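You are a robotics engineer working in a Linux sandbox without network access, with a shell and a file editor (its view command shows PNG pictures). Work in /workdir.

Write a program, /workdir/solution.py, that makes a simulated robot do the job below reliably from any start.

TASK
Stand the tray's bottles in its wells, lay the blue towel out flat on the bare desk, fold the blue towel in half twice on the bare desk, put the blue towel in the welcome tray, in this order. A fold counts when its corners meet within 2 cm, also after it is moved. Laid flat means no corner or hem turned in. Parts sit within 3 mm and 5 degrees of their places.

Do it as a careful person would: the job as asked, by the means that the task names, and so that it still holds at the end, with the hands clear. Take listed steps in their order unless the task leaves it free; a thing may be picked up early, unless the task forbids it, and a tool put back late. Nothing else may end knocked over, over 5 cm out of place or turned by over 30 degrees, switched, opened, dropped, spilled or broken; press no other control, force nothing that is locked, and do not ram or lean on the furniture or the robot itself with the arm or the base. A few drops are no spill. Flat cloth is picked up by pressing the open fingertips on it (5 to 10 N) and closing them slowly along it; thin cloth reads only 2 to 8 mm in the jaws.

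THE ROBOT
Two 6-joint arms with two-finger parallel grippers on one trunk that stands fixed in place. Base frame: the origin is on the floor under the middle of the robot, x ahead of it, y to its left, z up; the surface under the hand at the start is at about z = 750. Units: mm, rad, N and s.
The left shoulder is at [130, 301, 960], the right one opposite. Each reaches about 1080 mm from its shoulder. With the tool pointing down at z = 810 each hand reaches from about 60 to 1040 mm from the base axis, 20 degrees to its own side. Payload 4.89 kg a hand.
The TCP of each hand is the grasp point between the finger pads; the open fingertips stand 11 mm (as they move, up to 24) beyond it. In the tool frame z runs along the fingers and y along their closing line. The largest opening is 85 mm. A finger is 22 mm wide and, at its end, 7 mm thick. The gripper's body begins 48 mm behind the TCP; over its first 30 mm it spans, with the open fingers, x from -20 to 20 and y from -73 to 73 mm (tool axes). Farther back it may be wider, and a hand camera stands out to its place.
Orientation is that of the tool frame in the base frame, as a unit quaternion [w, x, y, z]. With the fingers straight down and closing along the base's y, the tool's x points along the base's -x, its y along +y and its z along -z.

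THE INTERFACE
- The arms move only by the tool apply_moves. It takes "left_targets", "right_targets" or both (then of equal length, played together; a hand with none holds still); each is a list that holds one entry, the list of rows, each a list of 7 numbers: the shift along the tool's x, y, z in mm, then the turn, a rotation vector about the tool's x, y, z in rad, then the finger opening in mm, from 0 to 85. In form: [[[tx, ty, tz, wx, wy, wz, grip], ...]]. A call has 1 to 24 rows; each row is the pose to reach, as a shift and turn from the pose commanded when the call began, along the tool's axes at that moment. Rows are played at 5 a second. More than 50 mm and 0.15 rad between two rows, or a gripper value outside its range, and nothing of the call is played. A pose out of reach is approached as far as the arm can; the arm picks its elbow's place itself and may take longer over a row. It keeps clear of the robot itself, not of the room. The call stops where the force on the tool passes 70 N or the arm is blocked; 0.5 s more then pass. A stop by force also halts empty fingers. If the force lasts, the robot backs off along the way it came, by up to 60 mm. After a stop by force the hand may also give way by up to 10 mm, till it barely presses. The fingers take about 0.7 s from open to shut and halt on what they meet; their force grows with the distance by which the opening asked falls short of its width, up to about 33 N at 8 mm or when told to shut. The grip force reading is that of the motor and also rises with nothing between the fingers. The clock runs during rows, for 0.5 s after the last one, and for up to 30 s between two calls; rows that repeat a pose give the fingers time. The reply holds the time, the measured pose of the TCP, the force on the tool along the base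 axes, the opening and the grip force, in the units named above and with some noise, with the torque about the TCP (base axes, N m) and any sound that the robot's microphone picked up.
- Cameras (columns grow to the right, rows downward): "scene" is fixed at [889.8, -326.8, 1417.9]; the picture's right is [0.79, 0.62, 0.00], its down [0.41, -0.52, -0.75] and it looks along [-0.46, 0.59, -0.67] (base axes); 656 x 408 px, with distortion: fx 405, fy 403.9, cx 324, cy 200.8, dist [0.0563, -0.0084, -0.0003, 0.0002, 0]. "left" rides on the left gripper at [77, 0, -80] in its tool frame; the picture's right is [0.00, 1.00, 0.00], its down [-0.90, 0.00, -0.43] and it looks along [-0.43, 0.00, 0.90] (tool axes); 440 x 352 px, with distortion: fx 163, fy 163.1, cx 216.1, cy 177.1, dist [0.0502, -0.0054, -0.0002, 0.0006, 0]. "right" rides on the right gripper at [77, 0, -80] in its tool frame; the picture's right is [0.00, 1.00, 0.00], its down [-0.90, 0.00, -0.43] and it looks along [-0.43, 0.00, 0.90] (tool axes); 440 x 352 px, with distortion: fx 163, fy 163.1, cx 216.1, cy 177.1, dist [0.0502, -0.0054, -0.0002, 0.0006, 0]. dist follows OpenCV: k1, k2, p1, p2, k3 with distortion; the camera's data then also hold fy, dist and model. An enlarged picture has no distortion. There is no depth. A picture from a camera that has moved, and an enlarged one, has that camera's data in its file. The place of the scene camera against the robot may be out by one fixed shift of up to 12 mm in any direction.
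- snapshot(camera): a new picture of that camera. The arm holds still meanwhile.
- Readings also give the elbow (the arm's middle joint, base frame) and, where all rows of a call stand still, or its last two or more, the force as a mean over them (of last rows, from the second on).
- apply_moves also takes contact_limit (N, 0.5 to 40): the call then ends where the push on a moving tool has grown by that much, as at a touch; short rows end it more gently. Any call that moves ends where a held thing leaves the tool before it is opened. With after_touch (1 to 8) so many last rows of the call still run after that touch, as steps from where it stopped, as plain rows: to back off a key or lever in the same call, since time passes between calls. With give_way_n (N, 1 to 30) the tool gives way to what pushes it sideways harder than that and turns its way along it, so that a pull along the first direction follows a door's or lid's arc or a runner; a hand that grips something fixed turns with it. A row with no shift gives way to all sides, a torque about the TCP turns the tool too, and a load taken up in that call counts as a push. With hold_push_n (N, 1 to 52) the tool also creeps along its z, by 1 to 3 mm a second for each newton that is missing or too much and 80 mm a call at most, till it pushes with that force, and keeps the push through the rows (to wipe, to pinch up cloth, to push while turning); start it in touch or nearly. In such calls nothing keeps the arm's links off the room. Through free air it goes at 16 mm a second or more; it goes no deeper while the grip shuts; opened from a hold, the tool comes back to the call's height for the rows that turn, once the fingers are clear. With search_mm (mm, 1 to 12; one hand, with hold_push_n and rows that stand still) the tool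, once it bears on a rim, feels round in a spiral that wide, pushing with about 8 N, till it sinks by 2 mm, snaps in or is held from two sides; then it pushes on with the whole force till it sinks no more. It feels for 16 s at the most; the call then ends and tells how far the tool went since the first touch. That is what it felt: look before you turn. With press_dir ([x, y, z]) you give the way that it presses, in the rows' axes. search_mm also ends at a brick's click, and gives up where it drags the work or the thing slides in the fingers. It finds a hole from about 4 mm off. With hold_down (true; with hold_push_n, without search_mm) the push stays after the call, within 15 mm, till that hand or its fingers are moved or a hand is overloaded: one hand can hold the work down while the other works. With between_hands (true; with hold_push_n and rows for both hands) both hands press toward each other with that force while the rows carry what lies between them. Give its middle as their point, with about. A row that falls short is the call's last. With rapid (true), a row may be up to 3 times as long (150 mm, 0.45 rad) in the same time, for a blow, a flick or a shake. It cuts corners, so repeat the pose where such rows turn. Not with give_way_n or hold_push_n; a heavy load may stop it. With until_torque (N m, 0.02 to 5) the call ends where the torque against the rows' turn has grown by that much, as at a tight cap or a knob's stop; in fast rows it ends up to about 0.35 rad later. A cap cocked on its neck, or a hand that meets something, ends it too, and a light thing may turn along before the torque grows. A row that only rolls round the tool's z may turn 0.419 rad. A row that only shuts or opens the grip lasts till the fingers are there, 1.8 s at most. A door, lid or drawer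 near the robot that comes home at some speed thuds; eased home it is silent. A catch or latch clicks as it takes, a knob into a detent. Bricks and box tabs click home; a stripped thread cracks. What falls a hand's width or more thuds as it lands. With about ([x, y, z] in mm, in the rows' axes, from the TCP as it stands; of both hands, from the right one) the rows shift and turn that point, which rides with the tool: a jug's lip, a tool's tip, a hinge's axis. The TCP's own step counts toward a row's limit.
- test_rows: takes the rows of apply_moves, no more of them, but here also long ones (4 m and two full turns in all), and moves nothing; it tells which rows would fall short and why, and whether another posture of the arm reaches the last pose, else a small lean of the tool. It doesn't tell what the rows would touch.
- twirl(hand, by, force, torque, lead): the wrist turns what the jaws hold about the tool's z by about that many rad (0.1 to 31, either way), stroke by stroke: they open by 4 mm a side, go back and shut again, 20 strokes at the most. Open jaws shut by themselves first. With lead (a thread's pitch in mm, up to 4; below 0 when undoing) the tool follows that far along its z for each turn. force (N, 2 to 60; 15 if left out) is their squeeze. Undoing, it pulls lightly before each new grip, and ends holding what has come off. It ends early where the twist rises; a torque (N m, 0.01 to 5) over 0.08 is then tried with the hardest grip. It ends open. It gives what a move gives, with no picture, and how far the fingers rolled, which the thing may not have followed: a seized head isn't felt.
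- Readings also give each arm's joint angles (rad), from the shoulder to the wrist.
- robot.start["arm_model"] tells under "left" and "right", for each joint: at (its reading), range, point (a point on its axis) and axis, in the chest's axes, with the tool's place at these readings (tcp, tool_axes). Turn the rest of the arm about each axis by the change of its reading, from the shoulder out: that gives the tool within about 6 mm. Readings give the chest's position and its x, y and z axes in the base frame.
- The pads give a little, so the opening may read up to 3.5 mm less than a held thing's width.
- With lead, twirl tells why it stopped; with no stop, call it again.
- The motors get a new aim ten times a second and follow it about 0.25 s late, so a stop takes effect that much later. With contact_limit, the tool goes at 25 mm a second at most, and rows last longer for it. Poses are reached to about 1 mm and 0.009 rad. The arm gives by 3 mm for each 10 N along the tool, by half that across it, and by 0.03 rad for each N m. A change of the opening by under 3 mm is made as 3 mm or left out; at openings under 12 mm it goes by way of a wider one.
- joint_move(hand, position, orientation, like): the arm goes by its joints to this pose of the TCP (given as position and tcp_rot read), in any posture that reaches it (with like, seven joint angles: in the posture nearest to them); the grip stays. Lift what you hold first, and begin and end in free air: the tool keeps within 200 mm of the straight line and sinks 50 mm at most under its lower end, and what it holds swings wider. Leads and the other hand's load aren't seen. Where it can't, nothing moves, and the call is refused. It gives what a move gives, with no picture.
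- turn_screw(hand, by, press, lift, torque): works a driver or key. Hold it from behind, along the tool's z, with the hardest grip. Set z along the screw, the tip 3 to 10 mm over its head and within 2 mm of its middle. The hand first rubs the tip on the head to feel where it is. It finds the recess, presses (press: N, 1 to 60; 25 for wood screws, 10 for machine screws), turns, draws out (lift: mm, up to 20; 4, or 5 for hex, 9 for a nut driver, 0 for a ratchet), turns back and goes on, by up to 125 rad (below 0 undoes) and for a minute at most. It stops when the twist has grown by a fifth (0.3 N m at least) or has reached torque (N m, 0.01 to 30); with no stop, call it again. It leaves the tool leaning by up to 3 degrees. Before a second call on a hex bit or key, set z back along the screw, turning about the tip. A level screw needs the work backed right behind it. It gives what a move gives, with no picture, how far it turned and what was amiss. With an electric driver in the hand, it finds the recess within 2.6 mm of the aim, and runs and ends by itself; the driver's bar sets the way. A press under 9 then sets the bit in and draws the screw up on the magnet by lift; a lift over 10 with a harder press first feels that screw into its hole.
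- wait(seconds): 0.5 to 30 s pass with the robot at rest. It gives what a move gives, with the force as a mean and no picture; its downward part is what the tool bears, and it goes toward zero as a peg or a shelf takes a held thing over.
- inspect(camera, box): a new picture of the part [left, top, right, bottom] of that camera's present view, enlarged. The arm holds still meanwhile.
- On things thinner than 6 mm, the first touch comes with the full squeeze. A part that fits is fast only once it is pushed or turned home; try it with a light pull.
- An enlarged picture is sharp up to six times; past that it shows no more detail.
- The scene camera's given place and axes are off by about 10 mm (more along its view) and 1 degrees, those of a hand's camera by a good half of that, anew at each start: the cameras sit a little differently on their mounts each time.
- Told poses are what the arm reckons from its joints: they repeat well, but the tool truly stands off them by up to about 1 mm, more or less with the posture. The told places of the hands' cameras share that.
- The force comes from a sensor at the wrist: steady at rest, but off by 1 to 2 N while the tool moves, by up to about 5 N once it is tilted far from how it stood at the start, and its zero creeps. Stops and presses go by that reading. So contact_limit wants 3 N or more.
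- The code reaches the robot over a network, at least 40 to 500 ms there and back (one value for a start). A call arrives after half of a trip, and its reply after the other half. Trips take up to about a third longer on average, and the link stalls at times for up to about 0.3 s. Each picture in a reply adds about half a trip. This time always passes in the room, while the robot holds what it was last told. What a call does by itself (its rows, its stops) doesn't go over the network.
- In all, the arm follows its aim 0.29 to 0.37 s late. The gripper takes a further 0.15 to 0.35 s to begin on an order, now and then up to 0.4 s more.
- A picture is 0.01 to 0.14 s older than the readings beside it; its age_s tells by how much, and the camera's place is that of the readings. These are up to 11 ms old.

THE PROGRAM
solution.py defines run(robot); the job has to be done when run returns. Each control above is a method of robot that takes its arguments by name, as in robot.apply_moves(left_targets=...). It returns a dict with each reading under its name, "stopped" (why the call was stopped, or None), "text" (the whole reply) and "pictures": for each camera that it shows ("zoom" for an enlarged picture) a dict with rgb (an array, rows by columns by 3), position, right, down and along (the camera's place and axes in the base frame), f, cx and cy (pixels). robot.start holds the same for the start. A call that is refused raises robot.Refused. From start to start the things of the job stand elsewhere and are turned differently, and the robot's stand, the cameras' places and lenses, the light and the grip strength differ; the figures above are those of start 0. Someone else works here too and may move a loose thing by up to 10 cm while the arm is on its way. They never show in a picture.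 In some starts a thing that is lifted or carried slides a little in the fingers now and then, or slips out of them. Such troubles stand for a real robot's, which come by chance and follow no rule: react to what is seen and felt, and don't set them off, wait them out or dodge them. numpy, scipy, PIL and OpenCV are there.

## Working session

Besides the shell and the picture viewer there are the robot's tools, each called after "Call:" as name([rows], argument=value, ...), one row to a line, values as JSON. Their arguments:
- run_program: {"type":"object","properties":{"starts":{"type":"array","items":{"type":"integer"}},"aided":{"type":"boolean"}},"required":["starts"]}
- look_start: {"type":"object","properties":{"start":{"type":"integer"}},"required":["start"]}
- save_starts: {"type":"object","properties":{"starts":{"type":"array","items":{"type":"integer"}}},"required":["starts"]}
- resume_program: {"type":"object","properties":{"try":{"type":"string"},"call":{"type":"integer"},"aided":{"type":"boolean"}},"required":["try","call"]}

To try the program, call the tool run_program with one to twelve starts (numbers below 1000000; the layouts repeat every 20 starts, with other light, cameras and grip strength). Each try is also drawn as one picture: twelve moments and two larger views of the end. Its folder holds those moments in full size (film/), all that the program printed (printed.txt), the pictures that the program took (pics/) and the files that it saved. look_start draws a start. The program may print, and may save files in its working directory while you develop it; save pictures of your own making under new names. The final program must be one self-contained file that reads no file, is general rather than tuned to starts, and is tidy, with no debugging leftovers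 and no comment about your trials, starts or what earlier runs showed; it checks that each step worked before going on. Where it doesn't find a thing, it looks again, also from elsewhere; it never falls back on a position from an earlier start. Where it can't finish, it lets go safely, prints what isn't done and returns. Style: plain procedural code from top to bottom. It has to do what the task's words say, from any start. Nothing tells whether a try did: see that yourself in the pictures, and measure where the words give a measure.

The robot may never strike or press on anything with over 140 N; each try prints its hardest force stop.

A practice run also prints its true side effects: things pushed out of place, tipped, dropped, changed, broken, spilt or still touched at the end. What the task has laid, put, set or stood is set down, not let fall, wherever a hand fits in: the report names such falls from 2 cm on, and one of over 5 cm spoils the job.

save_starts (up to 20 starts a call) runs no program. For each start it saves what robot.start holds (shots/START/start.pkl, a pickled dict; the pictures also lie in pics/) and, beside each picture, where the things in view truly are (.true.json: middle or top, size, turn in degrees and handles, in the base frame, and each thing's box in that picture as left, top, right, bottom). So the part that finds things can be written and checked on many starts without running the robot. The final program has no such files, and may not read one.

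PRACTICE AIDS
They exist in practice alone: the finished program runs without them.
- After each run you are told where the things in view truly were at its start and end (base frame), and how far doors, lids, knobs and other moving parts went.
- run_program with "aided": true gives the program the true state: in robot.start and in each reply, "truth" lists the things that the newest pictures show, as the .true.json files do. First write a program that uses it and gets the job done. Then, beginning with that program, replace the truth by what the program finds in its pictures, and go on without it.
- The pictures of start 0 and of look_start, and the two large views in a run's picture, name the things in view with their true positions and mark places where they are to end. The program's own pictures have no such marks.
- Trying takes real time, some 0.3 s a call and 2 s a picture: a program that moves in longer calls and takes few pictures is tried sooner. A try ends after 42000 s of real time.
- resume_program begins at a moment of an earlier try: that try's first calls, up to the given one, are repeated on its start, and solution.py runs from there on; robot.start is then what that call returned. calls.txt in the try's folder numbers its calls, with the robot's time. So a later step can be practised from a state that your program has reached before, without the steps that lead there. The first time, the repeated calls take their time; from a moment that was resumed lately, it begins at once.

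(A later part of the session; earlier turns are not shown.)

```bash
cd /workdir && cat src/d_bottles.py src/h_run.py
```

```text
# ---------------------------------------------------------------- the bottles

def look_at_tray():
    """Notes where the tray is now; gives its empty wells and the bottles that are not in a well."""
    for attempt in range(4):
        axis = world["tray"]["axis"]
        if attempt:
            note_tray(search_wells(), axis)
        pic = look_at("right", at(world["tray"]["middle"] - 15 * axis, 840), 280 + 30 * attempt, 105 + 12 * attempt)
        wells = wells_in(pic)
        if wells is not None:
            note_tray(wells, axis)
            bottles = standing_bottles(pic)
            empty = [well for well in wells if all(norm(well - bottle) > 10 for bottle in bottles)]
            loose = [bottle for bottle in bottles if norm(wells - bottle).min() > 10]
            log("tray", rel(wells[1]), "loose", rel(loose) if loose else "", "empty", len(empty), tray_truth(wells, bottles))  # dev
            if len(loose) >= len(empty) or loose and attempt > 1:
                return empty, loose
    raise Trouble("a bottle or the tray was not found")


def lying_bottle(pic, cap):
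    """The middle of the bottle with this cap and the way from its foot to its cap, if it lies on its side."""
    red, _, blue = channels(pic)
    green, level = bottle_masks(pic)[0], TRAY_FLOOR + 22
    top = on_level(pic, cap, level)
    ways = toward(np.linspace(0, 2 * np.pi, 180, endpoint=False)).T

    def share(mask, distances):
        patch = np.array(list(product(distances, np.linspace(-12, 12, 9))))
        points = top - patch[:, :1] * ways[:, None] + patch[:, 1:] * across(ways)[:, None]
        return sample(pic, mask.astype(float), at(points, level)).mean(1)

    shoulder, label = share(green, [14, 17]), share(~green & (red < 1.85 * blue), [32, 42])
    foot = share(green, [60, 65, 70]) * (shoulder > 0.4) * (label > 0.6)
    if foot.max() < 0.5:
        return None
    way = unit(ways[foot > 0.8 * foot.max()].sum(0))
    return top - 35 * way, way


def open_and_rise():
    """Opens the right hand a little and draws it back along its fingers."""
    p, R = hand["right"]["p"], hand["right"]["R"]
    move("right", grip=46, rest=3)
    travel({"right": [(p - 70 * R[:, 2], None, None)]}, speed=100)
    travel({"right": [rise("right", 900)]})


def grip_bottle():
    """Shuts the right hand; it opens again unless it then holds something as wide as a bottle."""
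    move("right", grip=0, rest=2)
    log("grip", hands())  # dev
    if abs(hand["right"]["opening"] - BOTTLE_WIDTH) > 4:
        raise Trouble("the jaws missed the bottle")


def take_standing(pic, bottle, others):
    """Grips a standing bottle, with the fingers as far from the other bottles and the towel as they can be."""
    cloth = towel_mask(pic).astype(float)

    def room(yaw):
        fingers = bottle + np.linspace(-60, 60, 13)[:, None] * across(toward(yaw))
        walls = np.abs((fingers[3:-3] - compartment()) @ tray_axes()) - COMPARTMENT_HALF
        gap = min([norm(fingers - other).min() for other in others] + [45])
        return gap - 30 * sample(pic, cloth, at(fingers[3:-3], 790)).max() - 10 * (walls.max() > -5) - 4 * abs(yaw)

    yaw = max(np.linspace(-1.4, 1.2, 14), key=room)
    travel({"right": [(at(bottle, 900), down(yaw), 52), (at(bottle, 880), None, None)]}, rest=1)
    if all(norm(seen - bottle) > 11 for seen in standing_bottles(picture("right", [150, 130, 290, 242]))):
        raise Moved("the bottle is no longer where it was")
    if touch_down("right", TRAY_FLOOR + BOTTLE_GRIP) and hand["right"]["p"][2] > TRAY_FLOOR + BOTTLE_GRIP + 6:
        raise Trouble("a finger met something beside the bottle")
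    grip_bottle()


def take_lying(middle, R):
    """Grips a lying bottle; one that lies against the tray's wall is first rolled off it."""
    tips = at(middle, TRAY_FLOOR + 2) + [0, 0, 11 * np.hypot(*R[:2, 2])] - 12 * R[:, 2] + 11 * R[2, 2] * -UP
    travel({"right": [rise("right", 900), (at(tips, 900), R, 46), (tips + 45 * UP, None, None)]})
    for _ in range(3):
        touch_down("right", tips[2] - 9)
        if hand["right"]["p"][2] < tips[2] + 6:
            break
        inward = R[:, 1] * np.sign(R[:2, 1] @ (compartment() - middle))
        move("right", hand["right"]["p"] + 3 * UP + 9 * inward, speed=25)
    move("right", hand["right"]["p"] + 2 * UP)
    grip_bottle()


def free_spots(others):
    """Places in the compartment, those with the most room first."""
    spots = [compartment() + tray_axes() @ offset for offset in product((-55, -25, 0, 25, 55), (-45, 0, 45))]
    return sorted(spots, key=lambda s: norm(s - compartment()) / 4 - min([norm(s - other) for other in others] + [110]))


def set_down_at(spot, R):
    """Lifts the held bottle over the rim, turns it and lowers it till it touches."""
    travel({"right": [(at(hand["right"]["p"], 855), None, None), (at(spot, 855), R, None)]}, speed=120)
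    touch_down("right", TRAY_FLOOR + 15)
    open_and_rise()


def stand_up(middle, way, others):
    """Takes a lying bottle aslant and stands it; where it lies awkwardly, lays it handier first."""
    slant = down(heading(way), 0.85, heading(-way))
    grip = at(middle + 6 * way, TRAY_FLOOR + 25)
    if reaches("right", grip + 120 * UP, slant) and fits("right", grip, slant, others) and abs(heading(way) + 0.5) < 1.6:
        for spot, yaw in product(free_spots(others), (0, -0.5, 0.5, -1)):
            R, p = down(yaw, np.pi / 2 - 0.85, yaw), at(spot, TRAY_FLOOR + 48)
            if fits("right", p + 4 * UP, R, others):
                take_lying(grip[:2], slant)
                return set_down_at(spot, R)
    handy = heading(world["tray"]["axis"] * -np.sign(world["tray"]["axis"][1]))
    turn = wrap(handy - heading(way))
    yaw = min((wrap(heading(way), np.pi) + k * np.pi for k in (-1, 0, 1)), key=lambda y: abs(y + turn / 2 + 0.3))
    take_lying(middle, down(np.clip(yaw, -2, 1.6)))
    set_down_at(free_spots(others)[0], down(np.clip(yaw + turn, -2, 1.6)))


def held_well(pic):
    """Whether the bottle's foot shows where it should under the jaws."""
    depths = np.arange(10, 100.0)
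    front = hand["right"]["p"] + at([BOTTLE_WIDTH / 2, 0], depths) @ hand["right"]["R"].T
    green = depths[sample(pic, bottle_masks(pic)[0].astype(float), front) > 0.5]
    log("held", green.max() if len(green) else None, held_truth())  # dev
    return len(green) > 0 and abs(green.max() + 1 - BOTTLE_GRIP) < 10 and hand["right"]["opening"] > BOTTLE_WIDTH - 2


def carry_to(well, others):
    """Brings the held bottle beside the well and looks at both; gives the well's middle, or None if either has shifted."""
    axis = world["tray"]["axis"]
    start, beside = hand["right"]["p"][:2], well + 56 * axis
    crowded = any(norm(np.linspace(start, beside, 20) - other).min() < 62 for other in others)
    z = TRAY_FLOOR + BOTTLE_GRIP + (100 if crowded else 55)
    R = down(wrap(heading(axis) - np.pi / 2, np.pi))
    travel({"right": [(at(start, z), None, None), (at(beside, z), R, None)]}, speed=120, rest=1)
    pic = picture("right", [116, 105, 316, 265])
    seen = [w for w in empty_wells(pic) if norm(w - well) < 12]
    log("well seen", [(w - well).round(1) for w in seen], hands())  # dev
    return seen[0] if held_well(pic) and seen else None


def seat_bottle(well):
    """Lowers the held bottle into the well, letting the well's mouth guide it; False if it stays outside."""
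    over, seated = TRAY_RIM + BOTTLE_GRIP + 14, TRAY_RIM + tip_length(BOTTLE_WIDTH) + 2
    for miss in ([0, 0], [3.5, 0], [-3.5, 0], [0, 3.5], [0, -3.5]):
        travel({"right": [rise("right", over), (at(well + miss, max(over, hand["right"]["p"][2])), None, None)]}, speed=80, rest=1)
        if touch_down("right", seated):
            route({"right": [(None, None, None)]}, rest=12, hold_push_n=6, give_way_n=1)
        log("seat", hands(), held_truth())  # dev
        if hand["right"]["opening"] < BOTTLE_WIDTH - 2:
            return False
        if hand["right"]["p"][2] < seated + 5:
            move("right", at(hand["right"]["p"], seated + 1))
            return True
    return False


def put_bottle_back(others):
    """Stands the held bottle in the compartment, wherever the tray is now."""
    travel({"right": [rise("right", 880)]}, speed=120)
    if hand["right"]["opening"] > 10:
        wells = wells_in(overview("left", world["tray"]["middle"] + [40, 290]))
        park("left")
        if wells is not None:
            note_tray(wells, world["tray"]["axis"])
        spot = min(free_spots(others)[:4], key=lambda s: norm(s - hand["right"]["p"][:2]))
        move("right", at(spot, 880), speed=120)
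        touch_down("right", TRAY_FLOOR + 35)


def stand_bottles():
    """Stands the bottles in the wells, the far well first, till a picture shows a cap over each well."""
    make_way("right")
    for _ in range(30):
        empty, loose = look_at_tray()
        if not empty:
            return
        loose.sort(key=lambda b: (b - empty[-1]) @ world["tray"]["axis"])
        pic = look_at("right", at(loose[0], CAP_LEVEL), 190, 95)
        free = [cap for cap in caps(pic) if norm(world["tray"]["wells"] - on_level(pic, cap, CAP_LEVEL)).min() > 10]
        cap = min(free, key=lambda c: norm(on_level(pic, c, CAP_LEVEL) - loose[0]), default=None)
        if cap is None:
            continue
        try:
            lying = lying_bottle(pic, cap)
            if lying:
                log("lying", rel(lying[0]), lying[1].round(2))  # dev
                stand_up(*lying, loose[1:])
                continue
            take_standing(pic, on_level(pic, cap, CAP_LEVEL), loose[1:])
            well = carry_to(empty[-1], loose[1:])
            if well is None or not seat_bottle(well):
                put_bottle_back(loose[1:])
        except Trouble as trouble:
            log("trouble", trouble)  # dev
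        open_and_rise()
    raise Trouble("not every well holds a bottle")


# ---------------------------------------------------------------- the job

def look_around():
    park("left")
    find_tray(calibrate())
    park("right")
    find_desk()


def run(robot):
    world["robot"] = robot
    read(robot.start)
    for h in HANDS:
        hand[h]["grip"] = 85
    tasks = ["stand the bottles in the wells", "lay the towel out flat", "fold the towel twice", "put the towel in the tray"]
    steps = [(0, look_around), (0, stand_bottles), (1, lay_out_flat), (2, first_fold), (2, second_fold), (2, even_out_on_desk),
             (3, stand_bottles), (3, put_in_tray), (3, stand_bottles), (3, even_out_in_tray)]
    done, troubles = 0, 0
    done = dev_begin(robot)  # dev
    while done < len(steps) and troubles < 8:
        try:
            log("===", steps[done][1].__name__, D["n"] - 1)  # dev
            steps[done][1]()
            done += 1
        except Trouble as trouble:
            print("Setback:", trouble)
            log("SETBACK", trouble, hands())  # dev
            put_towel_down()
            troubles += 1
            troubles += D.get("impatience", 0) * (not isinstance(trouble, Moved))  # dev
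            done = done if isinstance(trouble, Moved) else min(done, 2)
    route({h: [rise(h, 1000)] for h in HANDS})
    print("Done." if done == len(steps) else "Not done: " + ", ".join(tasks[steps[done][0]:]))
```

```bash
cd /workdir && cat src/e_cloth.py src/f_flat.py
```

```text
# ---------------------------------------------------------------- seeing the towel

def on_desk(depth, side):
    """The point so far behind the desk's front edge and so far to the left of the tray."""
    return np.array([world["front"] + depth, world["tray_end"] + side])


def area(outline):
    return cv2.contourArea(outline.astype(np.float32), True)


def towel_outline(pic, z, darkest=25):
    """The outline of the largest blue patch, anticlockwise on the level z with a point every 2 mm, or None."""
    r, _, b = channels(pic)
    near = cv2.dilate(towel_mask(pic, darkest), np.ones((5, 5)))
    blueness = cv2.resize(np.where(near, (b - r) / (b + r + 10), -0.2), None, fx=3, fy=3)
    hem = 2 * int(3.5 * pic["f"] / (pic["position"][2] - z)) + 1
    blue = cv2.morphologyEx((blueness > 0.03).astype(np.uint8), cv2.MORPH_CLOSE, np.ones((hem, hem)))
    contours = cv2.findContours(blue, cv2.RETR_EXTERNAL, cv2.CHAIN_APPROX_NONE)[0]
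    largest = max(contours, key=cv2.contourArea, default=None)
    if largest is None or len(largest) < 200:
        return None
    points = gaussian_filter1d(on_level(pic, (largest[:, 0] - 1) / 3, z), 2, axis=0, mode="wrap")
    points = points if area(points) > 0 else points[::-1]
    way = np.r_[0, np.cumsum(norm(np.diff(points, axis=0)))]
    return np.stack([np.interp(np.arange(0, way[-1], 2.0), way, c) for c in points.T], -1)


def survey(middle=None, z=DESK + 4):
    """The outline of the whole towel, seen from above."""
    middle = on_desk(190, 220) if middle is None else middle
    for attempt in range(8):
        h = "left" if middle[1] > world["tray"]["low"][1] else "right"
        make_way(h)
        travel({h: [rise(h, 880), (at(middle + [40, 0], min(1070 + 30 * attempt, 1150)), down(0, 0.15), 85)]}, rest=1)
        pic = picture(h, [85, 20, 355, 236])
        outline = towel_outline(pic, z)
        log("survey", None if outline is None else round(area(outline) / 1000), towel_truth())  # dev
        if outline is not None and in_view(pic, at(outline, z), 3).all():
            world.update(outline=outline, level=z, eye=pic["position"])
            return outline
        middle = on_desk(190, (-100, 400, -450)[attempt % 3]) if outline is None else np.clip(outline.mean(0), on_desk(40, -550), on_desk(300, 400))
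    raise Trouble("the towel was not found")


def still_there(h):
    """Whether this hand's camera shows no wood inside the outline that was last seen, at any height that the towel may have."""
    pic = picture(h, [60, 100, 380, 351])
    outline, eye, level = world["outline"], world["eye"], world["level"]
    inside = outline + 0.6 * across(np.roll(outline, -5, 0) - np.roll(outline, 5, 0))
    depths = np.array([cv2.pointPolygonTest(outline.astype(np.float32), tuple(point), True) for point in inside])
    inside = at(inside[(depths > 9) & (norm(outline - hand[h]["p"][:2]) < 170)], level)
    r, _, b = channels(pic)
    heights = np.arange(0, 80, 10) if level == DESK + 4 and not lies_flat(outline) else np.zeros(1)
    points = inside + (eye - inside) * heights[:, None, None] / (eye[2] - level)
    wood = (sample(pic, r - 1.4 * b, points) > 6) & in_view(pic, points)
    log("still", wood.all(0).sum())  # dev
    return wood.all(0).sum() < 20


def straight_fit(points):
    """A point on the line through these points, its direction, and how far they stray from it."""
    middle = points.mean(0)
    way = np.linalg.svd(points - middle, full_matrices=False)[2][0]
    return middle, way * np.sign(way @ (points[-1] - points[0])), np.abs((points - middle) @ across(way)).max()


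def tip_at(outline, i):
    """The outline's tip at this index; a square, crisp one is likely to be one of the towel's own corners."""
    a, way_in, stray_in = straight_fit(outline[np.arange(i - 22, i - 2) % len(outline)])
    b, way_out, stray_out = straight_fit(outline[np.arange(i + 3, i + 23) % len(outline)])
    tip = {"index": i, "point": outline[i], "square": False}
    if abs(way_in @ way_out) < 0.17 and max(stray_in, stray_out) < 1.5:
        meet = a + way_in * ((b - a) @ across(way_out)) / (way_in @ across(way_out))
        if norm(outline - meet).min() < 4:
            tip.update(point=meet, square=True)
    return tip


def tips(outline):
    before, after = outline - np.roll(outline, 8, 0), np.roll(outline, -8, 0) - outline
    bend = wrap(heading(after.T) - heading(before.T))
    return [tip_at(outline, i) for i in np.flatnonzero((bend > 0.7) & (bend == maximum_filter1d(bend, 17, mode="wrap")))]


def inward_at(outline, point):
    """The direction from this point of the outline into the cloth."""
    around = point + np.array(list(product(range(-40, 41, 4), repeat=2)))
    contour = outline.astype(np.float32)
    return unit(np.mean([p for p in around if norm(p - point) < 42 and cv2.pointPolygonTest(contour, tuple(p), False) > 0], 0) - point)


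def as_rectangle(outline):
    """The outline's four outermost tips, anticlockwise with a long side first, and the lengths of the sides."""
    box = cv2.boxPoints(cv2.minAreaRect(outline.astype(np.float32)))
    u, v = sorted((box[1] - box[0], box[2] - box[1]), key=norm, reverse=True)
    u = unit(u)
    corners = np.array([tip_at(outline, np.argmax(outline @ (a * u + b * across(u))))["point"] for a, b in ((-1, -1), (1, -1), (1, 1), (-1, 1))])
    return corners, norm(np.roll(corners, -1, 0) - corners)


def far_corners(outline):
    """The right and the left end of the outline's far long side."""
    corners = as_rectangle(outline)[0]
    return corners[:2] if corners[1, 1] > corners[0, 1] else corners[2:]


def on_bare_desk(outline):
    tray = np.abs((outline - world["tray"]["middle"]) @ tray_axes()) - TRAY_HALF
    depths = outline[:, 0] - world["front"]
    return tray.max(1).min() > 2 and depths.min() > 12 and depths.max() < DESK_DEPTH - 12


def lies_flat(outline):
    """Whether the towel shows its full size and has no corner missing."""
    corners, sides = as_rectangle(outline)
    beyond = max(-cv2.pointPolygonTest(corners.astype(np.float32), tuple(point), True) for point in outline)
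    log("flat?", sides.round(), round(beyond), round(area(outline) / TOWEL_LONG / TOWEL_SHORT, 3))  # dev
    return np.abs(sides - [TOWEL_LONG, TOWEL_SHORT] * 2).max() < 15 and beyond < 20 and area(outline) > 0.96 * TOWEL_AREA


# ---------------------------------------------------------------- handling the towel

HOLD_YAW = {"left": np.pi / 2, "right": -np.pi / 2}  # the jaws close along x and the cameras face each other
LEAST_SPAN = 185.0                                   # which keeps the cameras apart


def room_for_fingers(point, R, width):
    """Whether both fingertips come down on the desk or on the floor of the tray's compartment."""
    ends = point + np.array(list(product((-11, 11), (-width / 2 - 7, width / 2 + 7)))) @ R[:2, :2].T
    off_tray = (np.abs((ends - world["tray"]["middle"]) @ tray_axes()) > TRAY_HALF + 3).any(1)
    in_compartment = (np.abs((ends - compartment()) @ tray_axes()) < COMPARTMENT_HALF - 3).all()
    return in_compartment or off_tray.all() and np.all(np.abs(ends[:, 0] - world["front"] - DESK_DEPTH / 2) < DESK_DEPTH / 2 + 4)


def pinch_poses(h, point, yaw, freedom):
    """The (cost, position, orientation) of each way to put both fingertips on this point, about this yaw, best first."""
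    poses = []
    for twist in np.arange(-int(freedom / 0.26), int(freedom / 0.26) + 1) * 0.26:
        if abs(yaw + twist) > {"left": 2.9, "right": 2.0}[h] or not room_for_fingers(point, down(yaw + twist), PINCH_WIDTH):
            continue
        for lean in np.arange(-12, 13) * 0.07:
            R = down(yaw + twist, lean, yaw + twist)
            p = at(point, DESK + 11 * abs(np.sin(lean))) - tip_length(PINCH_WIDTH) * R[:, 2]
            if fits(h, p, R) and reaches(h, p + 75 * UP, R):
                poses.append((abs(twist) + abs(lean), p, R))
    return sorted(poses, key=lambda pose: pose[0])


def hands_apart(left, right):
    gaps = norm(hand_balls(*left)[:, None] - hand_balls(*right)) - HAND_BALLS[:, 3] - HAND_BALLS[:, 3:]
    return gaps.min() > 25


def pair_poses(a, b, freedom):
    """Poses for both hands that pinch these two points across the line between them, or None."""
    right, left = (a, b) if (b - a) @ toward(1.15) > 0 else (b, a)
    yaw = heading(left - right)
    if abs(yaw - 1.6) > 0.75 or norm(a - b) < LEAST_SPAN:
        return None
    rights, lefts = pinch_poses("right", right, yaw - np.pi, freedom), pinch_poses("left", left, yaw, freedom)
    for r, l in sorted(product(rights[:30], lefts[:30]), key=lambda pair: pair[0][0] + pair[1][0]):
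        if hands_apart(l[1:], r[1:]):
            return {"left": l[1:], "right": r[1:]}
    return None


def hover(poses, width):
    """Brings the hands over their poses, and makes sure that the towel has not been moved meanwhile."""
    z = CLEAR if "right" in poses else 900
    travel({h: [rise(h, z), (above(h, p, R, z), R, width), (p + 75 * UP, R, width)] for h, (p, R) in poses.items()}, rest=1)
    if not still_there(next(iter(poses))):
        raise Moved("the towel is no longer where it was")


def pinch(poses):
    """Presses the open fingertips on the cloth and shuts them along it; if they catch nothing, again, wider and farther in."""
    hover(poses, PINCH_WIDTH)
    travel({h: [(p + 25 * UP, None, None)] for h, (p, R) in poses.items()})
    for h, (p, R) in poses.items():
        for width in (PINCH_WIDTH, PINCH_WIDTH + 14):
            touch_down(h, p[2] - 10)
            rows = [(hand[h]["p"], R, grip) for grip in (width, width, *np.linspace(width - 4, 0, 8), 0)]
            play({h: rows}, hold_push_n=7, press_dir=(-R[2]).tolist())
            move(h, hand[h]["p"] + 6 * UP)
            log("pinch", hands())  # dev
            if hand[h]["opening"] > 1.2:
                break
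            move(h, grip=PINCH_WIDTH + 14, rest=3)
            move(h, p + at(7 * unit(world["outline"].mean(0) - p[:2]), 25))
        else:
            raise Trouble("the jaws did not catch the towel")


def fingertips(h):
    return hand[h]["p"] + tip_length(0) * hand[h]["R"][:, 2]


def hold_pose(h, tip, yaw=None):
    """How a hand holds the towel with its fingertips at this point: leaning as far as its reach asks, and off the left shoulder."""
    outward = unit(tip[:2] - ARM_BASE[h])
    off_shoulder = turned([0, max(345 - norm([tip[0], world["tray_end"] + 42] - ARM_BASE["left"]), 0) / 160, 0])
    for lean in np.arange(0.15 * (h == "right"), 1.3, 0.05):
        R = off_shoulder @ down(HOLD_YAW[h] if yaw is None else yaw, lean, heading(outward))
        p = tip - tip_length(0) * R[:, 2]
        if reaches(h, p + at(6 * outward, 0), R):
            break
    return p, R, None


def deepest(limit, side, z):
    """How far behind the desk's front edge, up to this limit, the right hand can hold the towel."""
    depths = np.arange(limit, limit - 60, -5)
    return next((depth for depth in depths if fits("right", *hold_pose("right", at(on_desk(depth, side), z))[:2])), depths[-1])


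def check_held(hands):
    if any(hand[h]["opening"] < 1.2 for h in hands):
        raise Trouble("the towel slipped out of the jaws")


def carry(paths, yaw=None, speed=120, rest=0):
    """Takes the held towel through these points."""
    travel({h: [hold_pose(h, p, yaw) for p in path] for h, path in paths.items()}, speed=speed, rest=rest)
    check_held(paths)


def lift(hands, z):
    travel({h: [rise(h, z)] for h in hands}, speed=130)
    check_held(hands)


def lay_down(ends, way, hang, drag=60, yaw=None, floor=DESK):
    """Brushes the hanging towel's foot over the floor and lowers the rest onto it, till the fingertips are at these ends."""
    paths = {h: np.linspace(at(end - (hang + drag) * way, floor + hang + 12), at(end, floor + 18), 5) for h, end in ends.items()}
    carry({h: [path[0] + 15 * UP, path[0]] for h, path in paths.items()}, yaw, rest=3)
    carry({h: path[1:] for h, path in paths.items()}, yaw)


def let_go(hands, width, way):
    travel({h: [(None, None, width)] for h in hands}, rest=3)
    travel({h: [(hand[h]["p"] + at(15 * way, 45), None, None)] for h in hands}, speed=80)


def put_towel_down():
    """Lowers the towel onto the desk if a hand has lifted it, and frees both hands."""
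    holding = [h for h in HANDS if hand[h]["grip"] == 0 and 1.2 < hand[h]["opening"] < 20 and hand[h]["p"][2] > 800]
    if holding:
        ends = {h: np.clip(fingertips(h)[:2], on_desk(220, 50 if len(holding) > 1 or h == "right" else 200), on_desk(220, 450)) for h in holding}
        route({h: [hold_pose(h, at(end, z)) for z in (1050, 780)] for h, end in ends.items()}, speed=120)
    route({h: [(None, None, 50)] for h in HANDS}, rest=3)
    route({h: [rise(h, 930)] for h in HANDS}, speed=120)


# ---------------------------------------------------------------- laying the towel flat

def edge_from(outline, corner, step, all_tips):
    """The hem that leaves this corner: its end, whether that is a tip, and whether the outline follows it all the way."""
    indices = (corner["index"] + step * np.arange(len(outline) // 2)) % len(outline)
    run, farthest = outline[indices] - outline[indices[0]], corner["point"]
    by_index = {tip["index"]: tip for tip in all_tips}
    for k in np.flatnonzero((norm(run) > 195) & (norm(run) < TOWEL_LONG + 15)):
        inward = step * run[:k] @ across(unit(run[k]))
        straight = np.abs(inward).max() < 0.06 * norm(run[k])
        tip = by_index.get(indices[k])
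        if tip and norm(run[k]) > 220:
            shows = straight or tip["square"] and inward.min() > -40 and inward.max() < 70
            if shows or unit(run[k]) @ unit(run[30]) > 0.97:
                return tip["point"], True, shows
        if straight:
            farthest = outline[indices[k]]
    return farthest, False, True


def hem_hold(worth, a, b, whole):
    """A hold by the ends of the stretch of hem that runs anticlockwise from a to b."""
    along = unit(b - a)
    points = np.maximum([a + 15 * along, b - 15 * along] + 24 * across(along), [world["front"] + 25, -np.inf])
    return {"worth": worth - 0.35 * ((a + b)[0] - 2 * world["front"]), "tips": (a, b), "points": points, "whole": whole}


def tip_hold(outline, a, b, bonus=0):
    """A hold by any two tips of the outline."""
    points = a + 26 * inward_at(outline, a), b + 26 * inward_at(outline, b)
    return {"worth": bonus + norm(a - b) - 0.7 * ((a + b)[0] - 2 * world["front"]), "tips": (a, b), "points": points, "whole": False}


def corner_holds(outline, corner, all_tips):
    """The holds by the two hems that leave this corner; a long hem is worth most."""
    edges = {step: edge_from(outline, corner, step, all_tips) for step in (1, -1)}
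    for step, (end, is_tip, shows) in edges.items():
        length, other = norm(end - corner["point"]), norm(edges[-step][0] - corner["point"])
        whole = is_tip and shows
        is_long = length > TOWEL_SHORT + 20 or not whole and all(edges[-step][1:]) and abs(other - TOWEL_SHORT) < 25
        is_short = whole and abs(length - TOWEL_SHORT) < 25 or other > TOWEL_SHORT + 20
        bonus = 500 + 100 * whole if is_long else 150 if is_short else 300
        if not shows:
            yield tip_hold(outline, corner["point"], end, bonus)
        elif length > 0:
            yield hem_hold(length + bonus, *(corner["point"], end)[::step], whole and length > TOWEL_LONG - 25)


def holds(outline, places=None):
    """The best ways to hold the towel: by a long hem, another hem, the tips that were dragged to these places, or tips far apart."""
    all_tips, shown = tips(outline), area(outline) / TOWEL_AREA
    found = [tip_hold(outline, a, b) for a, b in combinations([tip["point"] for tip in all_tips], 2) if 200 < norm(a - b) < 440]
    found += [hold for tip in all_tips if tip["square"] and shown > 0.36 for hold in corner_holds(outline, tip, all_tips)]
    corners, sides = as_rectangle(outline)
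    found += [hem_hold(950, corners[i], corners[i + 1], True) for i in (0, 2) if shown > 0.8 and abs(sides[i] - TOWEL_LONG) < 25]
    if shown < 0.58 and np.abs(sides[::2] - TOWEL_LONG).max() < 25:
        found.append(hem_hold(1300, *far_corners(outline), True))
    if places is not None:
        points = [(tip["point"], 0) for tip in all_tips] + [(point, 45) for point in outline[::4]]
        found.append(tip_hold(outline, *(min(points, key=lambda p: norm(p[0] - place) + p[1])[0] for place in places), 300))
    best = []
    for hold in sorted(found, key=lambda hold: -hold["worth"]):
        usable = hold["worth"] > -50 and max(tip[0] for tip in hold["tips"]) > world["front"] + 8 and norm(np.subtract(*hold["points"])) > LEAST_SPAN
        if usable and len(best) < 6 and all(norm(sum(hold["tips"]) - sum(other["tips"])) > 15 for other in best):
            hold["poses"] = pair_poses(*hold["points"], 1.3)
            if not hold["poses"]:
                moved, _, end = drag_for(hold)
                hold["worth"] -= max(hold["worth"], 200) * (0.25 + norm(end - moved) / 800)
            best.append(hold)
    return sorted(best, key=lambda hold: -hold["worth"])


def drag_for(hold):
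    """Which tip of this hold has to be dragged before its hand can pinch it, which one stays, and where the drag ends."""
    (right, point), (left, _) = sorted(zip(hold["tips"], hold["points"]), key=lambda pair: pair[1] @ toward(1.15))
    if point[1] < world["tray_end"] + 130 and pinch_poses("right", point, -1.3, 0.8):
        return left, right, np.maximum(point + [0, np.clip(0.9 * norm(left - right), 270, 330)], on_desk(110, 0))
    return right, left, on_desk(np.clip(point[0] - world["front"], 80, 140), 55)


def hang_taut():
    """Lifts the pinched towel clear of the desk and draws it taut between the hands."""
    lift(HANDS, 900)
    right, left = fingertips("right")[:2], fingertips("left")[:2]
    span, angle = norm(left - right), heading(left - right)
    base = on_desk(90, 42)
    paths = {h: [] for h in HANDS}
    for part in (1 / 3, 2 / 3, 1):
        paths["right"].append(at(right + part * (base - right), 876 + 190 * part))
        paths["left"].append(paths["right"][-1] + at(span * toward(angle + part * (np.pi / 2 - angle)), 0))
    carry(paths, speed=150, rest=2)
    room = min(base[1] + 430, world["wall"] - 90) - hand["left"]["p"][1]
    if abs(span + 30 - TOWEL_LONG) > 11 and route({"left": [(hand["left"]["p"] + [0, room, 0], None, None)]}, speed=20, contact_limit=3):
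        move("left", hand["left"]["p"] - [0, 4, 0], rest=2)
    log("taut", round(span), hands(), towel_truth())  # dev
    check_held(HANDS)


def draw_over_edge():
    """Lowers the hanging towel before the desk's edge and draws it onto the desk, which brings its free corners to the front."""
    sides = {h: fingertips(h)[1] - world["tray_end"] for h in HANDS}
    last = deepest(285, sides["right"], 770)
    for stage in (((-33, 1066), (-33, 810)), ((last - 75, 800), (last, 770))):
        carry({h: [at(on_desk(depth, sides[h]), z) for depth, z in stage] for h in HANDS})
    let_go(HANDS, 40, toward(0))


def lay_toward_robot():
    """Lays the towel down that hangs from a long hem, that hem nearest."""
    sides = {h: fingertips(h)[1] - world["tray_end"] for h in HANDS}
    hang, last = TOWEL_SHORT - 40, 62
    drag = deepest(380, sides["right"], DESK + hang + 20) - last - hang
    lay_down({h: on_desk(last, sides[h]) for h in HANDS}, toward(np.pi), hang, drag)
    let_go(HANDS, 75, np.zeros(2))


def pinch_near(outline, point):
    """Pinches the towel's border with the left hand, as near to this point as the hand gets."""
    for tip in sorted(outline[::4], key=lambda p: norm(p - point)):
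        inward = inward_at(outline, tip)
        poses = pinch_poses("left", tip + 26 * inward, wrap(heading(inward) - np.pi / 2 - 0.5, np.pi) + 0.5, 0.8)
        if poses:
            return pinch({"left": poses[0][1:]})
    raise Trouble("the towel lies out of reach")


def bring_within_reach(outline, hold):
    """Drags one tip of this hold to where its hand can pinch it; gives where both tips should be then."""
    moved, kept, end = drag_for(hold)
    log("drag", rel([moved, end]))  # dev
    pinch_near(outline, moved)
    start = fingertips("left")[:2]
    travel({"left": [(at(start, 835), None, None), (at(end, 835), None, None), (at(end, 795), None, None)]}, speed=100)
    let_go(["left"], 60, unit(end - start))
    return kept, end + 25 * unit(end - kept)


def draw_out(outline):
    """Hangs the towel from its farthest tip and lays it down in a line along the desk."""
    log("draw out")  # dev
    pinch_near(outline, outline[np.argmax(norm(outline - outline.mean(0)))])
    lift(["left"], 1000)
    carry({"left": [at(fingertips("left"), 1200), at(on_desk(150, 70), 1200)]}, 0, rest=3)
    carry({"left": [at(on_desk(150, 70), 1110), at(on_desk(150, 220), 1010), at(on_desk(150, 430), 775)]}, 0)
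    let_go(["left"], 50, toward(np.pi / 2))


def lay_out_flat():
    """Spreads the towel again and again till it lies flat, its long sides along the desk; gives the poses for the first fold."""
    best, stalls, drags, failures, toward_robot = 0, 0, 0, 0, False
    for _ in range(36):
        outline = survey()
        dev_round(outline)  # dev
        poses, shown = midline_poses(outline), area(outline) / TOWEL_AREA
        if poses:
            return poses
        if world["time"] > PATIENCE:
            break
        if not drags:
            stalls = 0 if shown > 1.03 * best else stalls + (0.6 if shown > 0.9 else 1)
            best, places = max(best, shown), None
        choices = [hold for hold in holds(outline, places) if hold["poses"] or drags < 2]
        choices = choices if drags else choices[max(int(stalls) - 3, 0) + failures // 2:]
        try:
            if not choices or stalls > 5:
                best, drags, toward_robot = 0, 0, False
                draw_out(outline)
            elif choices[0]["poses"]:
                log("spread", choices[0]["whole"], round(choices[0]["worth"]), rel(choices[0]["points"]), "stalls", stalls)  # dev
                pinch(choices[0]["poses"])
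                hang_taut()
                drags, toward_robot = 0, choices[0]["whole"] and not toward_robot
                if toward_robot:
                    lay_toward_robot()
                else:
                    draw_over_edge()
            else:
                places = bring_within_reach(outline, choices[0])
                drags += 1
            failures = 0
        except Trouble as trouble:
            log("trouble", trouble, hands())  # dev
            put_towel_down()
            best, drags, failures = 0, 0, failures + 1
    raise Trouble("the towel does not lie flat")
```

```bash
cd /workdir && cat src/g_fold.py; cat dev/capstat.py; cat dev/mk.sh; cat dev/l.sh; cat dev/lib.py
```

```text
# ---------------------------------------------------------------- folding, and into the tray

def midline_poses(outline):
    """Poses that pinch the towel at the middles of its short sides; None unless it lies flat along the bare desk."""
    if not (lies_flat(outline) and on_bare_desk(outline)):
        return None
    corners = as_rectangle(outline)[0]
    a, b = (corners[0] + corners[3]) / 2, (corners[1] + corners[2]) / 2
    along = unit(b - a)
    return pair_poses(a + 18 * along + [CREEP, 0], b - 18 * along + [CREEP, 0], 0) if abs(along[1]) > 0.9 else None


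def fold_frame(outline, way):
    """The middle of the folded towel, its long axis that points about this way, and its length."""
    corners = as_rectangle(outline)[0]
    along = unit(corners[1] + corners[2] - corners[0] - corners[3])
    axes = np.c_[along, across(along)] * np.sign(along @ way)
    local = (outline - corners.mean(0)) @ axes
    ends, sides = local[np.abs(local[:, 1]) < 30, 0], local[np.abs(local[:, 0]) < 30, 1]
    return corners.mean(0) + axes @ [ends.max() + ends.min(), sides.max() + sides.min()] / 2, axes[:, 0], np.ptp(ends)


def check_size(outline, long, short, leeway, trouble):
    """Raises this trouble unless the outline fills a rectangle of about this size."""
    sides = sorted(cv2.minAreaRect(outline.astype(np.float32))[1], reverse=True)
    log("size", np.round(sides), round(area(outline) / long / short, 2))  # dev
    if np.abs(np.subtract(sides, (long, short))).max() > leeway or area(outline) < 0.88 * long * short:
        raise Trouble(trouble)


def first_fold():
    """Lifts the towel by its midline, so that its halves hang together, and lays them down to one side."""
    pinch(lay_out_flat())
    span = norm(fingertips("left")[:2] - fingertips("right")[:2])
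    lift(HANDS, DESK + 170)
    end = on_desk(75, 45)
    lay_down({"right": end, "left": end + [0, span]}, toward(np.pi), 133)
    let_go(HANDS, 36, toward(np.pi))


def trail(tip, way, end, axis):
    """The (point, way) steps that draw a folded towel from tip to end, so that it swings in behind and lies along the axis."""
    steps, drag = [], tip - 120 * way
    while (end - tip) @ axis > 8 and len(steps) < 70:
        aim = end - max((end - drag) @ axis - 220, 0) * axis
        tip = tip + 16 * toward(heading(way) + np.clip(3 * wrap(heading(aim - drag) - heading(way)), -1.3, 1.3))
        way = unit(tip - drag)
        drag = tip - 120 * way
        steps.append((tip, way))
    return steps


def slanted(h, tip, way, lean):
    """The pose with the shut fingertips at this point and the hand leaning ahead along the way, its jaws closing along it."""
    R = down(heading(way) + SIDE[h] * np.pi / 2, lean, heading(-way))
    return tip - tip_length(0) * R[:, 2], R


def draw(h, steps, lean):
    """Draws the held fold through (point, way) steps, the hand leaning ahead this much, or as far as there is room."""
    leans = [next((less for less in np.arange(lean, -0.7, -0.05) if fits(h, *slanted(h, *step, less))), None) for step in steps]
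    if None in leans:
        raise Trouble("there is no room for the hand on the towel's way")
    leans = [min(other + 0.08 * abs(i - j) for j, other in enumerate(leans)) for i in range(len(leans))]
    log("leans", np.round(leans[::3], 2).tolist())  # dev
    travel({h: [(*slanted(h, *step, lean), None) for step, lean in zip(steps, leans)]}, speed=120)
    check_held([h])


def sweep_shut(p, R, width, side):
    """Rows that shut the left hand's jaws while the finger on this side stays where it is."""
    openings = np.r_[width, np.linspace(width, 0, 13), 0, 0]
    return [(p + side * (width - max(opening, 7)) / 2 * R[:, 1], R, opening) for opening in openings]


def second_fold():
    """Pinches both layers at the right end, and lays that end on the left one."""
    outline = survey(on_desk(140, 225), DESK + 7)
    dev_strip(outline)  # dev
    check_size(outline, TOWEL_LONG, TOWEL_SHORT / 2, 14, "the first fold is askew")
    first, last = far_corners(outline)
    way = unit(last - first)
    start, end = first + 56 * way + 58 * across(way), last - 64 * way + 54 * across(way)
    R = down(heading(way) - np.pi / 2, 0.12, heading(way))
    p = at(start, DESK + 10) - tip_length(62) * R[:, 2] - 31 * R[:, 1]
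    hover({"left": (p, R)}, 62)
    move("left", p + 15 * UP)
    touch_down("left", p[2] - 10)
    play({"left": sweep_shut(hand["left"]["p"], R, 62, 1)}, hold_push_n=7, press_dir=(-R[2]).tolist())
    log("pinch", hands())  # dev
    if hand["left"]["opening"] < 6:
        raise Trouble("the jaws did not catch both layers")
    lean = next((lean for lean in (0.3, 0.2, 0.1) if fits("left", *slanted("left", at(end + 10 * way, DESK + 27), -way, -lean))), 0)
    arc = [slanted("left", at(start + part * (end - start), DESK + z), -way, -lean * part) + (None,)
           for part, z in ((0.08, 50), (0.25, 105), (0.5, 140), (0.8, 84), (1, 27))]
    travel({"left": arc}, speed=100, rest=1)
    log("hold", hands())  # dev
    move("left", grip=40, rest=3)
    move("left", *slanted("left", at(end + 65 * way, DESK + 27), -way, 0.25 - lean), speed=60)


def hem_corner(outline, way):
    """The far corner at the end that this way points to."""
    return outline[np.argmax(outline @ (way - across(way)))]


def look_at_hems(target):
    """A slanted close-up of the folded towel's corner."""
    views = [(yaw, lean) for lean in (-0.28, -0.2, -0.12, 0) for yaw in (-2.0, -1.8, -1.6)]
    return look_at("left", target, 190, 62, *next((view for view in views if fits("left", *view_pose(target, 190, *view))), views[-1]))


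def top_corner(pic, corner, way, z):
    """The top layer's corner: slanted rays from within the towel meet its border first, which is followed till it turns or ends."""
    alongs, sides = np.arange(-75, 25, 0.33)[:, None, None], np.arange(26, -50, -0.33)[:, None]
    rays = corner + alongs * way + (sides - alongs / 2) * across(way)
    size = pic["f"] / norm(pic["position"] - at(corner, z))
    sharpness = size * gaussian_gradient_magnitude(np.log(channels(pic)[2] + 8), 0.5 * size, mode="nearest")
    edges = (sample(pic, sharpness, at(rays, z)) > 0.11) & in_view(pic, at(rays, z), 4)
    edges[-1] = True
    first = median_filter(edges.argmax(0), 15, mode="nearest")
    count = np.r_[first[3:] - first[:-3] > 9, True].argmax() + 1
    dev_border(rays[first, np.arange(len(first))], count, sharpness)  # dev
    return hem_corner(rays[np.minimum(first[:count] + 5, len(rays) - 1), np.arange(count)], way)


def draw_top_layer(corner, way, shift, deeper):
    """Pinches the top layer's end beside this corner of it, shifts it, and pats it down."""
    R = down(heading(way) - np.pi / 2)
    p = at(corner - 10 * way + 40 * across(way), DESK + 17.5 - deeper + tip_length(40))
    hover({"left": (p, R)}, 40)
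    move("left", p, speed=60)
    play({"left": [(q + (tip_length(opening) - tip_length(40)) * UP, R, opening) for q, _, opening in sweep_shut(p, R, 40, -1)]})
    log("top layer", hands(), D["last"]["left_force"])  # dev
    p = hand["left"]["p"]
    travel({"left": [(p + at(part * shift, z), None, None) for part, z in ((0, 25), (1, 25), (1, 4))]}, speed=60)
    move("left", grip=40, rest=3)
    pat = corner + shift - 14 * way + 18 * across(way)
    travel({"left": [(p + at(shift + 20 * way, 20), None, None), (at(pat, 840), None, None), (at(pat, 815), None, 0)]}, speed=80, rest=3)
    touch_down("left", DESK + 20, 12)


def upright(p, way):
    """The left hand pointing down with its jaws across the way, its camera on the side where there is room."""
    R = down(heading(way) - np.pi)
    return R if fits("left", p, R) else down(heading(way))


def pat_corner(corner, way, floor):
    """Presses the tip of the top layer, which tends to stand up, onto the others."""
    spots = [at(corner + out * (0.7 * way - across(way)), floor + 20 + tip_length(0)) for out in (0, 5)]
    R = upright(spots[-1] - 10 * UP, way)
    hover({"left": (spots[0], R)}, 0)
    for spot in spots:
        while not room_for_fingers(spot[:2], R, 0) and norm(spot[:2] - corner) < 15:
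            spot = spot - at(way, 0)
        travel({"left": [rise("left", spot[2] + 15), (spot + 15 * UP, None, None)]}, speed=100)
        touch_down("left", floor + 15, 14)


def stroke_top_layer(corner, way, shift, deeper):
    """Slides the top layer over the others, which the tray's wall holds back; a long stroke is firm, to take the next layer along."""
    p = at(corner - 25 * way + 44 * across(way), TRAY_FLOOR + 15 + tip_length(50))
    R = upright(p + at(shift, 0), way)
    hover({"left": (p, R)}, 50)
    move("left", p + 25 * UP)
    touch_down("left", TRAY_FLOOR + 10, 3)
    move("left", hand["left"]["p"] + (-1 if norm(shift) > 24 else 1.6 - deeper) * UP, rest=2)
    move("left", hand["left"]["p"] + at(shift, 0), speed=40, rest=2)
    log("stroked", shift.round(), deeper, hands(), D["last"]["left_force"])  # dev


def layer_corners(outline, floor):
    """The corner of the lower layers, that of the top layer, and the way from the last fold to them."""
    way = fold_frame(outline, toward(np.pi / 2))[1]
    corner = hem_corner(outline, way)
    pic = look_at_hems(at(corner - 20 * way + 15 * across(way), floor + 20))
    log("CV", "desk" if floor == DESK else "tray", D["n"] - 1, *np.round(corner, 1), *np.round(way, 4), floor + 20)  # dev
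    seen = towel_outline(pic, floor + 4, 8)
    if seen is None or norm(hem_corner(seen, way) - corner) > 32:
        raise Moved("the towel is no longer where it was")
    corner = hem_corner(seen, way)
    top = top_corner(pic, corner, way, floor + 26)
    dev_stack(corner, top, way, floor)  # dev
    return corner, top, way


def bring_corners_together(look, floor, shift_top_layer, gain):
    """Brings the top layer up to the corner of the others: it runs round the outside of the fold, and so lags behind."""
    gap, deeper = np.inf, 0.0
    for attempt in range(14):
        corner, top, way = layer_corners(look(), floor)
        shift = corner + 4 * across(way) - top
        if norm(shift) < np.interp(attempt, [4, 10], [7.5, 16]):
            return pat_corner(top, way, floor)
        if norm(shift) > gap - 3:
            deeper = min(deeper + 0.8, 1.6)
        gap = norm(shift)
        shift_top_layer(top, way, shift * min(gain, 25 / gap), deeper)
    raise Trouble("the towel's corners do not meet")


def folded_on_desk():
    outline = survey(on_desk(140, 320), DESK + 12)
    fold_report("FOLD2", outline, toward(-np.pi / 2))  # dev
    check_size(outline, TOWEL_LONG / 2, TOWEL_SHORT / 2, 18, "the second fold is askew")
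    return outline


def even_out_on_desk():
    bring_corners_together(folded_on_desk, DESK, draw_top_layer, 1.0)


def take_by_fold(h, fold, way):
    """Slides one finger of the slanted hand under the last fold, and grips it."""
    for lean in (0.87, 0.77, 0.67):
        R = slanted(h, np.zeros(3), way, lean)[1]
        lower_tip = tip_length(44) * R[:, 2] - 29 * R[:, 1] * np.sign(R[2, 1])
        start = at(fold + 24 * way, DESK + 1.5) - lower_tip
        if fits(h, start + 75 * UP, R) and fits(h, start + 8 * UP, R):
            break
    else:
        raise Trouble("the folded towel lies out of reach")
    hover({h: (start, R)}, 44)
    move(h, start + 15 * UP)
    touch_down(h, start[2] - 6)
    move(h, hand[h]["p"] + 2 * UP)
    move(h, hand[h]["p"] - at(30 * way, 0), speed=40)
    move(h, grip=0, rest=2)
    log("fold gripped", hands(), towel_truth())  # dev
    check_held([h])


def put_in_tray():
    """Draws the towel by its fold over the tray's rim, and high over the bottles if they stand in its way."""
    axis = world["tray"]["axis"]
    inward = -axis * np.sign(axis[1])
    over_bottles = inward @ axis > 0
    heights = ([0, 15, 55, 290, 400], [41, 65, 135, 135, 40]) if over_bottles else ([0, 30, 290, 330], [41, 55, 55, 28])
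    middle, way, length = fold_frame(folded_on_desk(), inward)
    take_by_fold("left", middle + length / 2 * way, way)
    end = compartment() + (67 if over_bottles else 63) * inward
    steps = trail(fingertips("left")[:2], way, end, inward)[:-1] + [(end, inward)]
    draw("left", [(at(tip, DESK + np.interp((end - tip) @ inward, *heights)), way) for tip, way in steps], 0.87)
    move("left", grip=28, rest=3)
    along = hand["left"]["R"][:, 2]
    move("left", *slanted("left", fingertips("left") - 60 * along, inward, min(np.arccos(-along[2]), 0.55)), speed=80)
    travel({"left": [rise("left", 950)]})


def folded_in_tray():
    outline = survey(compartment(), TRAY_FLOOR + 12)
    fold_report("TRAY", outline, toward(-np.pi / 2))  # dev
    log("in tray", ((as_rectangle(outline)[0] - compartment()) @ tray_axes()).round().tolist())  # dev
    check_size(outline, TOWEL_LONG / 2, TOWEL_SHORT / 2, 30, "the towel has come unfolded")
    if np.any(np.abs((outline - compartment()) @ tray_axes()) > COMPARTMENT_HALF + 6):
        raise Trouble("the towel lies on the tray's rim")
    return outline


def even_out_in_tray():
    bring_corners_together(folded_in_tray, TRAY_FLOOR, stroke_top_layer, 1.3)
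    folded_in_tray()
exec(open('/workdir/dev/lib.py').read())
rows=[]
for f in sorted(glob.glob('runs/*/*_[rl].pkl')):
    try: pic,tr,hd,w=load(f)
    except Exception: continue
    if not tr: continue
    B=[t for t in tr if t['name']=='mouthwash bottle']
    if not B or any(t['tilt']>5 or abs(t['centre'][2]-798)>3 for t in B): continue
    tp=project(pic,[at(t['centre'][:2],831) for t in B])
    green, black = bottle_masks(pic)
    r,g,b=channels(pic)
    shade = pic["rgb"][..., 1] / np.median(pic["rgb"][..., 0])
    black = cv2.morphologyEx(black.astype(np.uint8), cv2.MORPH_OPEN, np.ones((3, 3)))
    count, labels, stats, middles = cv2.connectedComponentsWithStats(black)
    for i in range(1, count):
        ppm = pic["f"] / norm(at(on_level(pic, middles[i], TRAY_RIM + 30), TRAY_RIM + 30) - pic["position"])
        a=stats[i, cv2.CC_STAT_AREA] / ppm ** 2
        if 50<a<1400:
            size = 2 * int(8 * ppm) + 3
            ng=green & (cv2.dilate((labels == i).astype(np.uint8), np.ones((size, size))) > 0)
            if ng.sum() > 50 * ppm ** 2:
                err=norm(tp-middles[i]).min()/ppm
                rows.append((f,err,a,shade[labels==i].mean(),np.median(g[labels==i])/np.percentile(g[ng],80),ppm,*middles[i]))
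pickle.dump(rows,open('/tmp/caps.pkl','wb'))
#!/bin/bash
cd /workdir; cat "$@" > solution.py; python3 -m py_compile solution.py && echo built
#!/bin/bash
cd /workdir; for d in runs/$1*; do echo "## $d"; sed -n "/${2:-.}/,\$p" $d/log.txt | grep -v " still \| survey \| CV \| leans \| taut\|flat?\| lag \| size \| hold \| squeeze \| tray \[[0-9]\|=== stand" | sed 's/sides \[[^]]*\] //; s/ r\[[^ ]*o=85.[0-9]//' | cut -c1-${3:-150} | grep -v "pinch.*r\["; done
import os,sys,glob,pickle,numpy as np,cv2
sys.path.insert(0,'/workdir/dev')
os.chdir('/tmp')
exec(''.join(open(f).read() for f in sorted(glob.glob('/workdir/src/*.py'))+['/workdir/dev/hooks.py']))
os.chdir('/workdir')
from lay import lay
np.set_printoptions(precision=1,suppress=True,linewidth=200)
def load(f): return pickle.load(open(f,'rb'))
def set_layout(s):
    f,Y0,w,tr,cs,d=lay(s)
    u = toward(np.radians(tr["yaw"])); v = across(u) * np.sign(across(u)[0])
    note_tray(np.array([tr["centre"][:2] + 132 * u + k * 63 * v for k in (-1, 0, 1)]), -u)
    world.update(front=d[0] - 225, wall=d[1] + 642)
```

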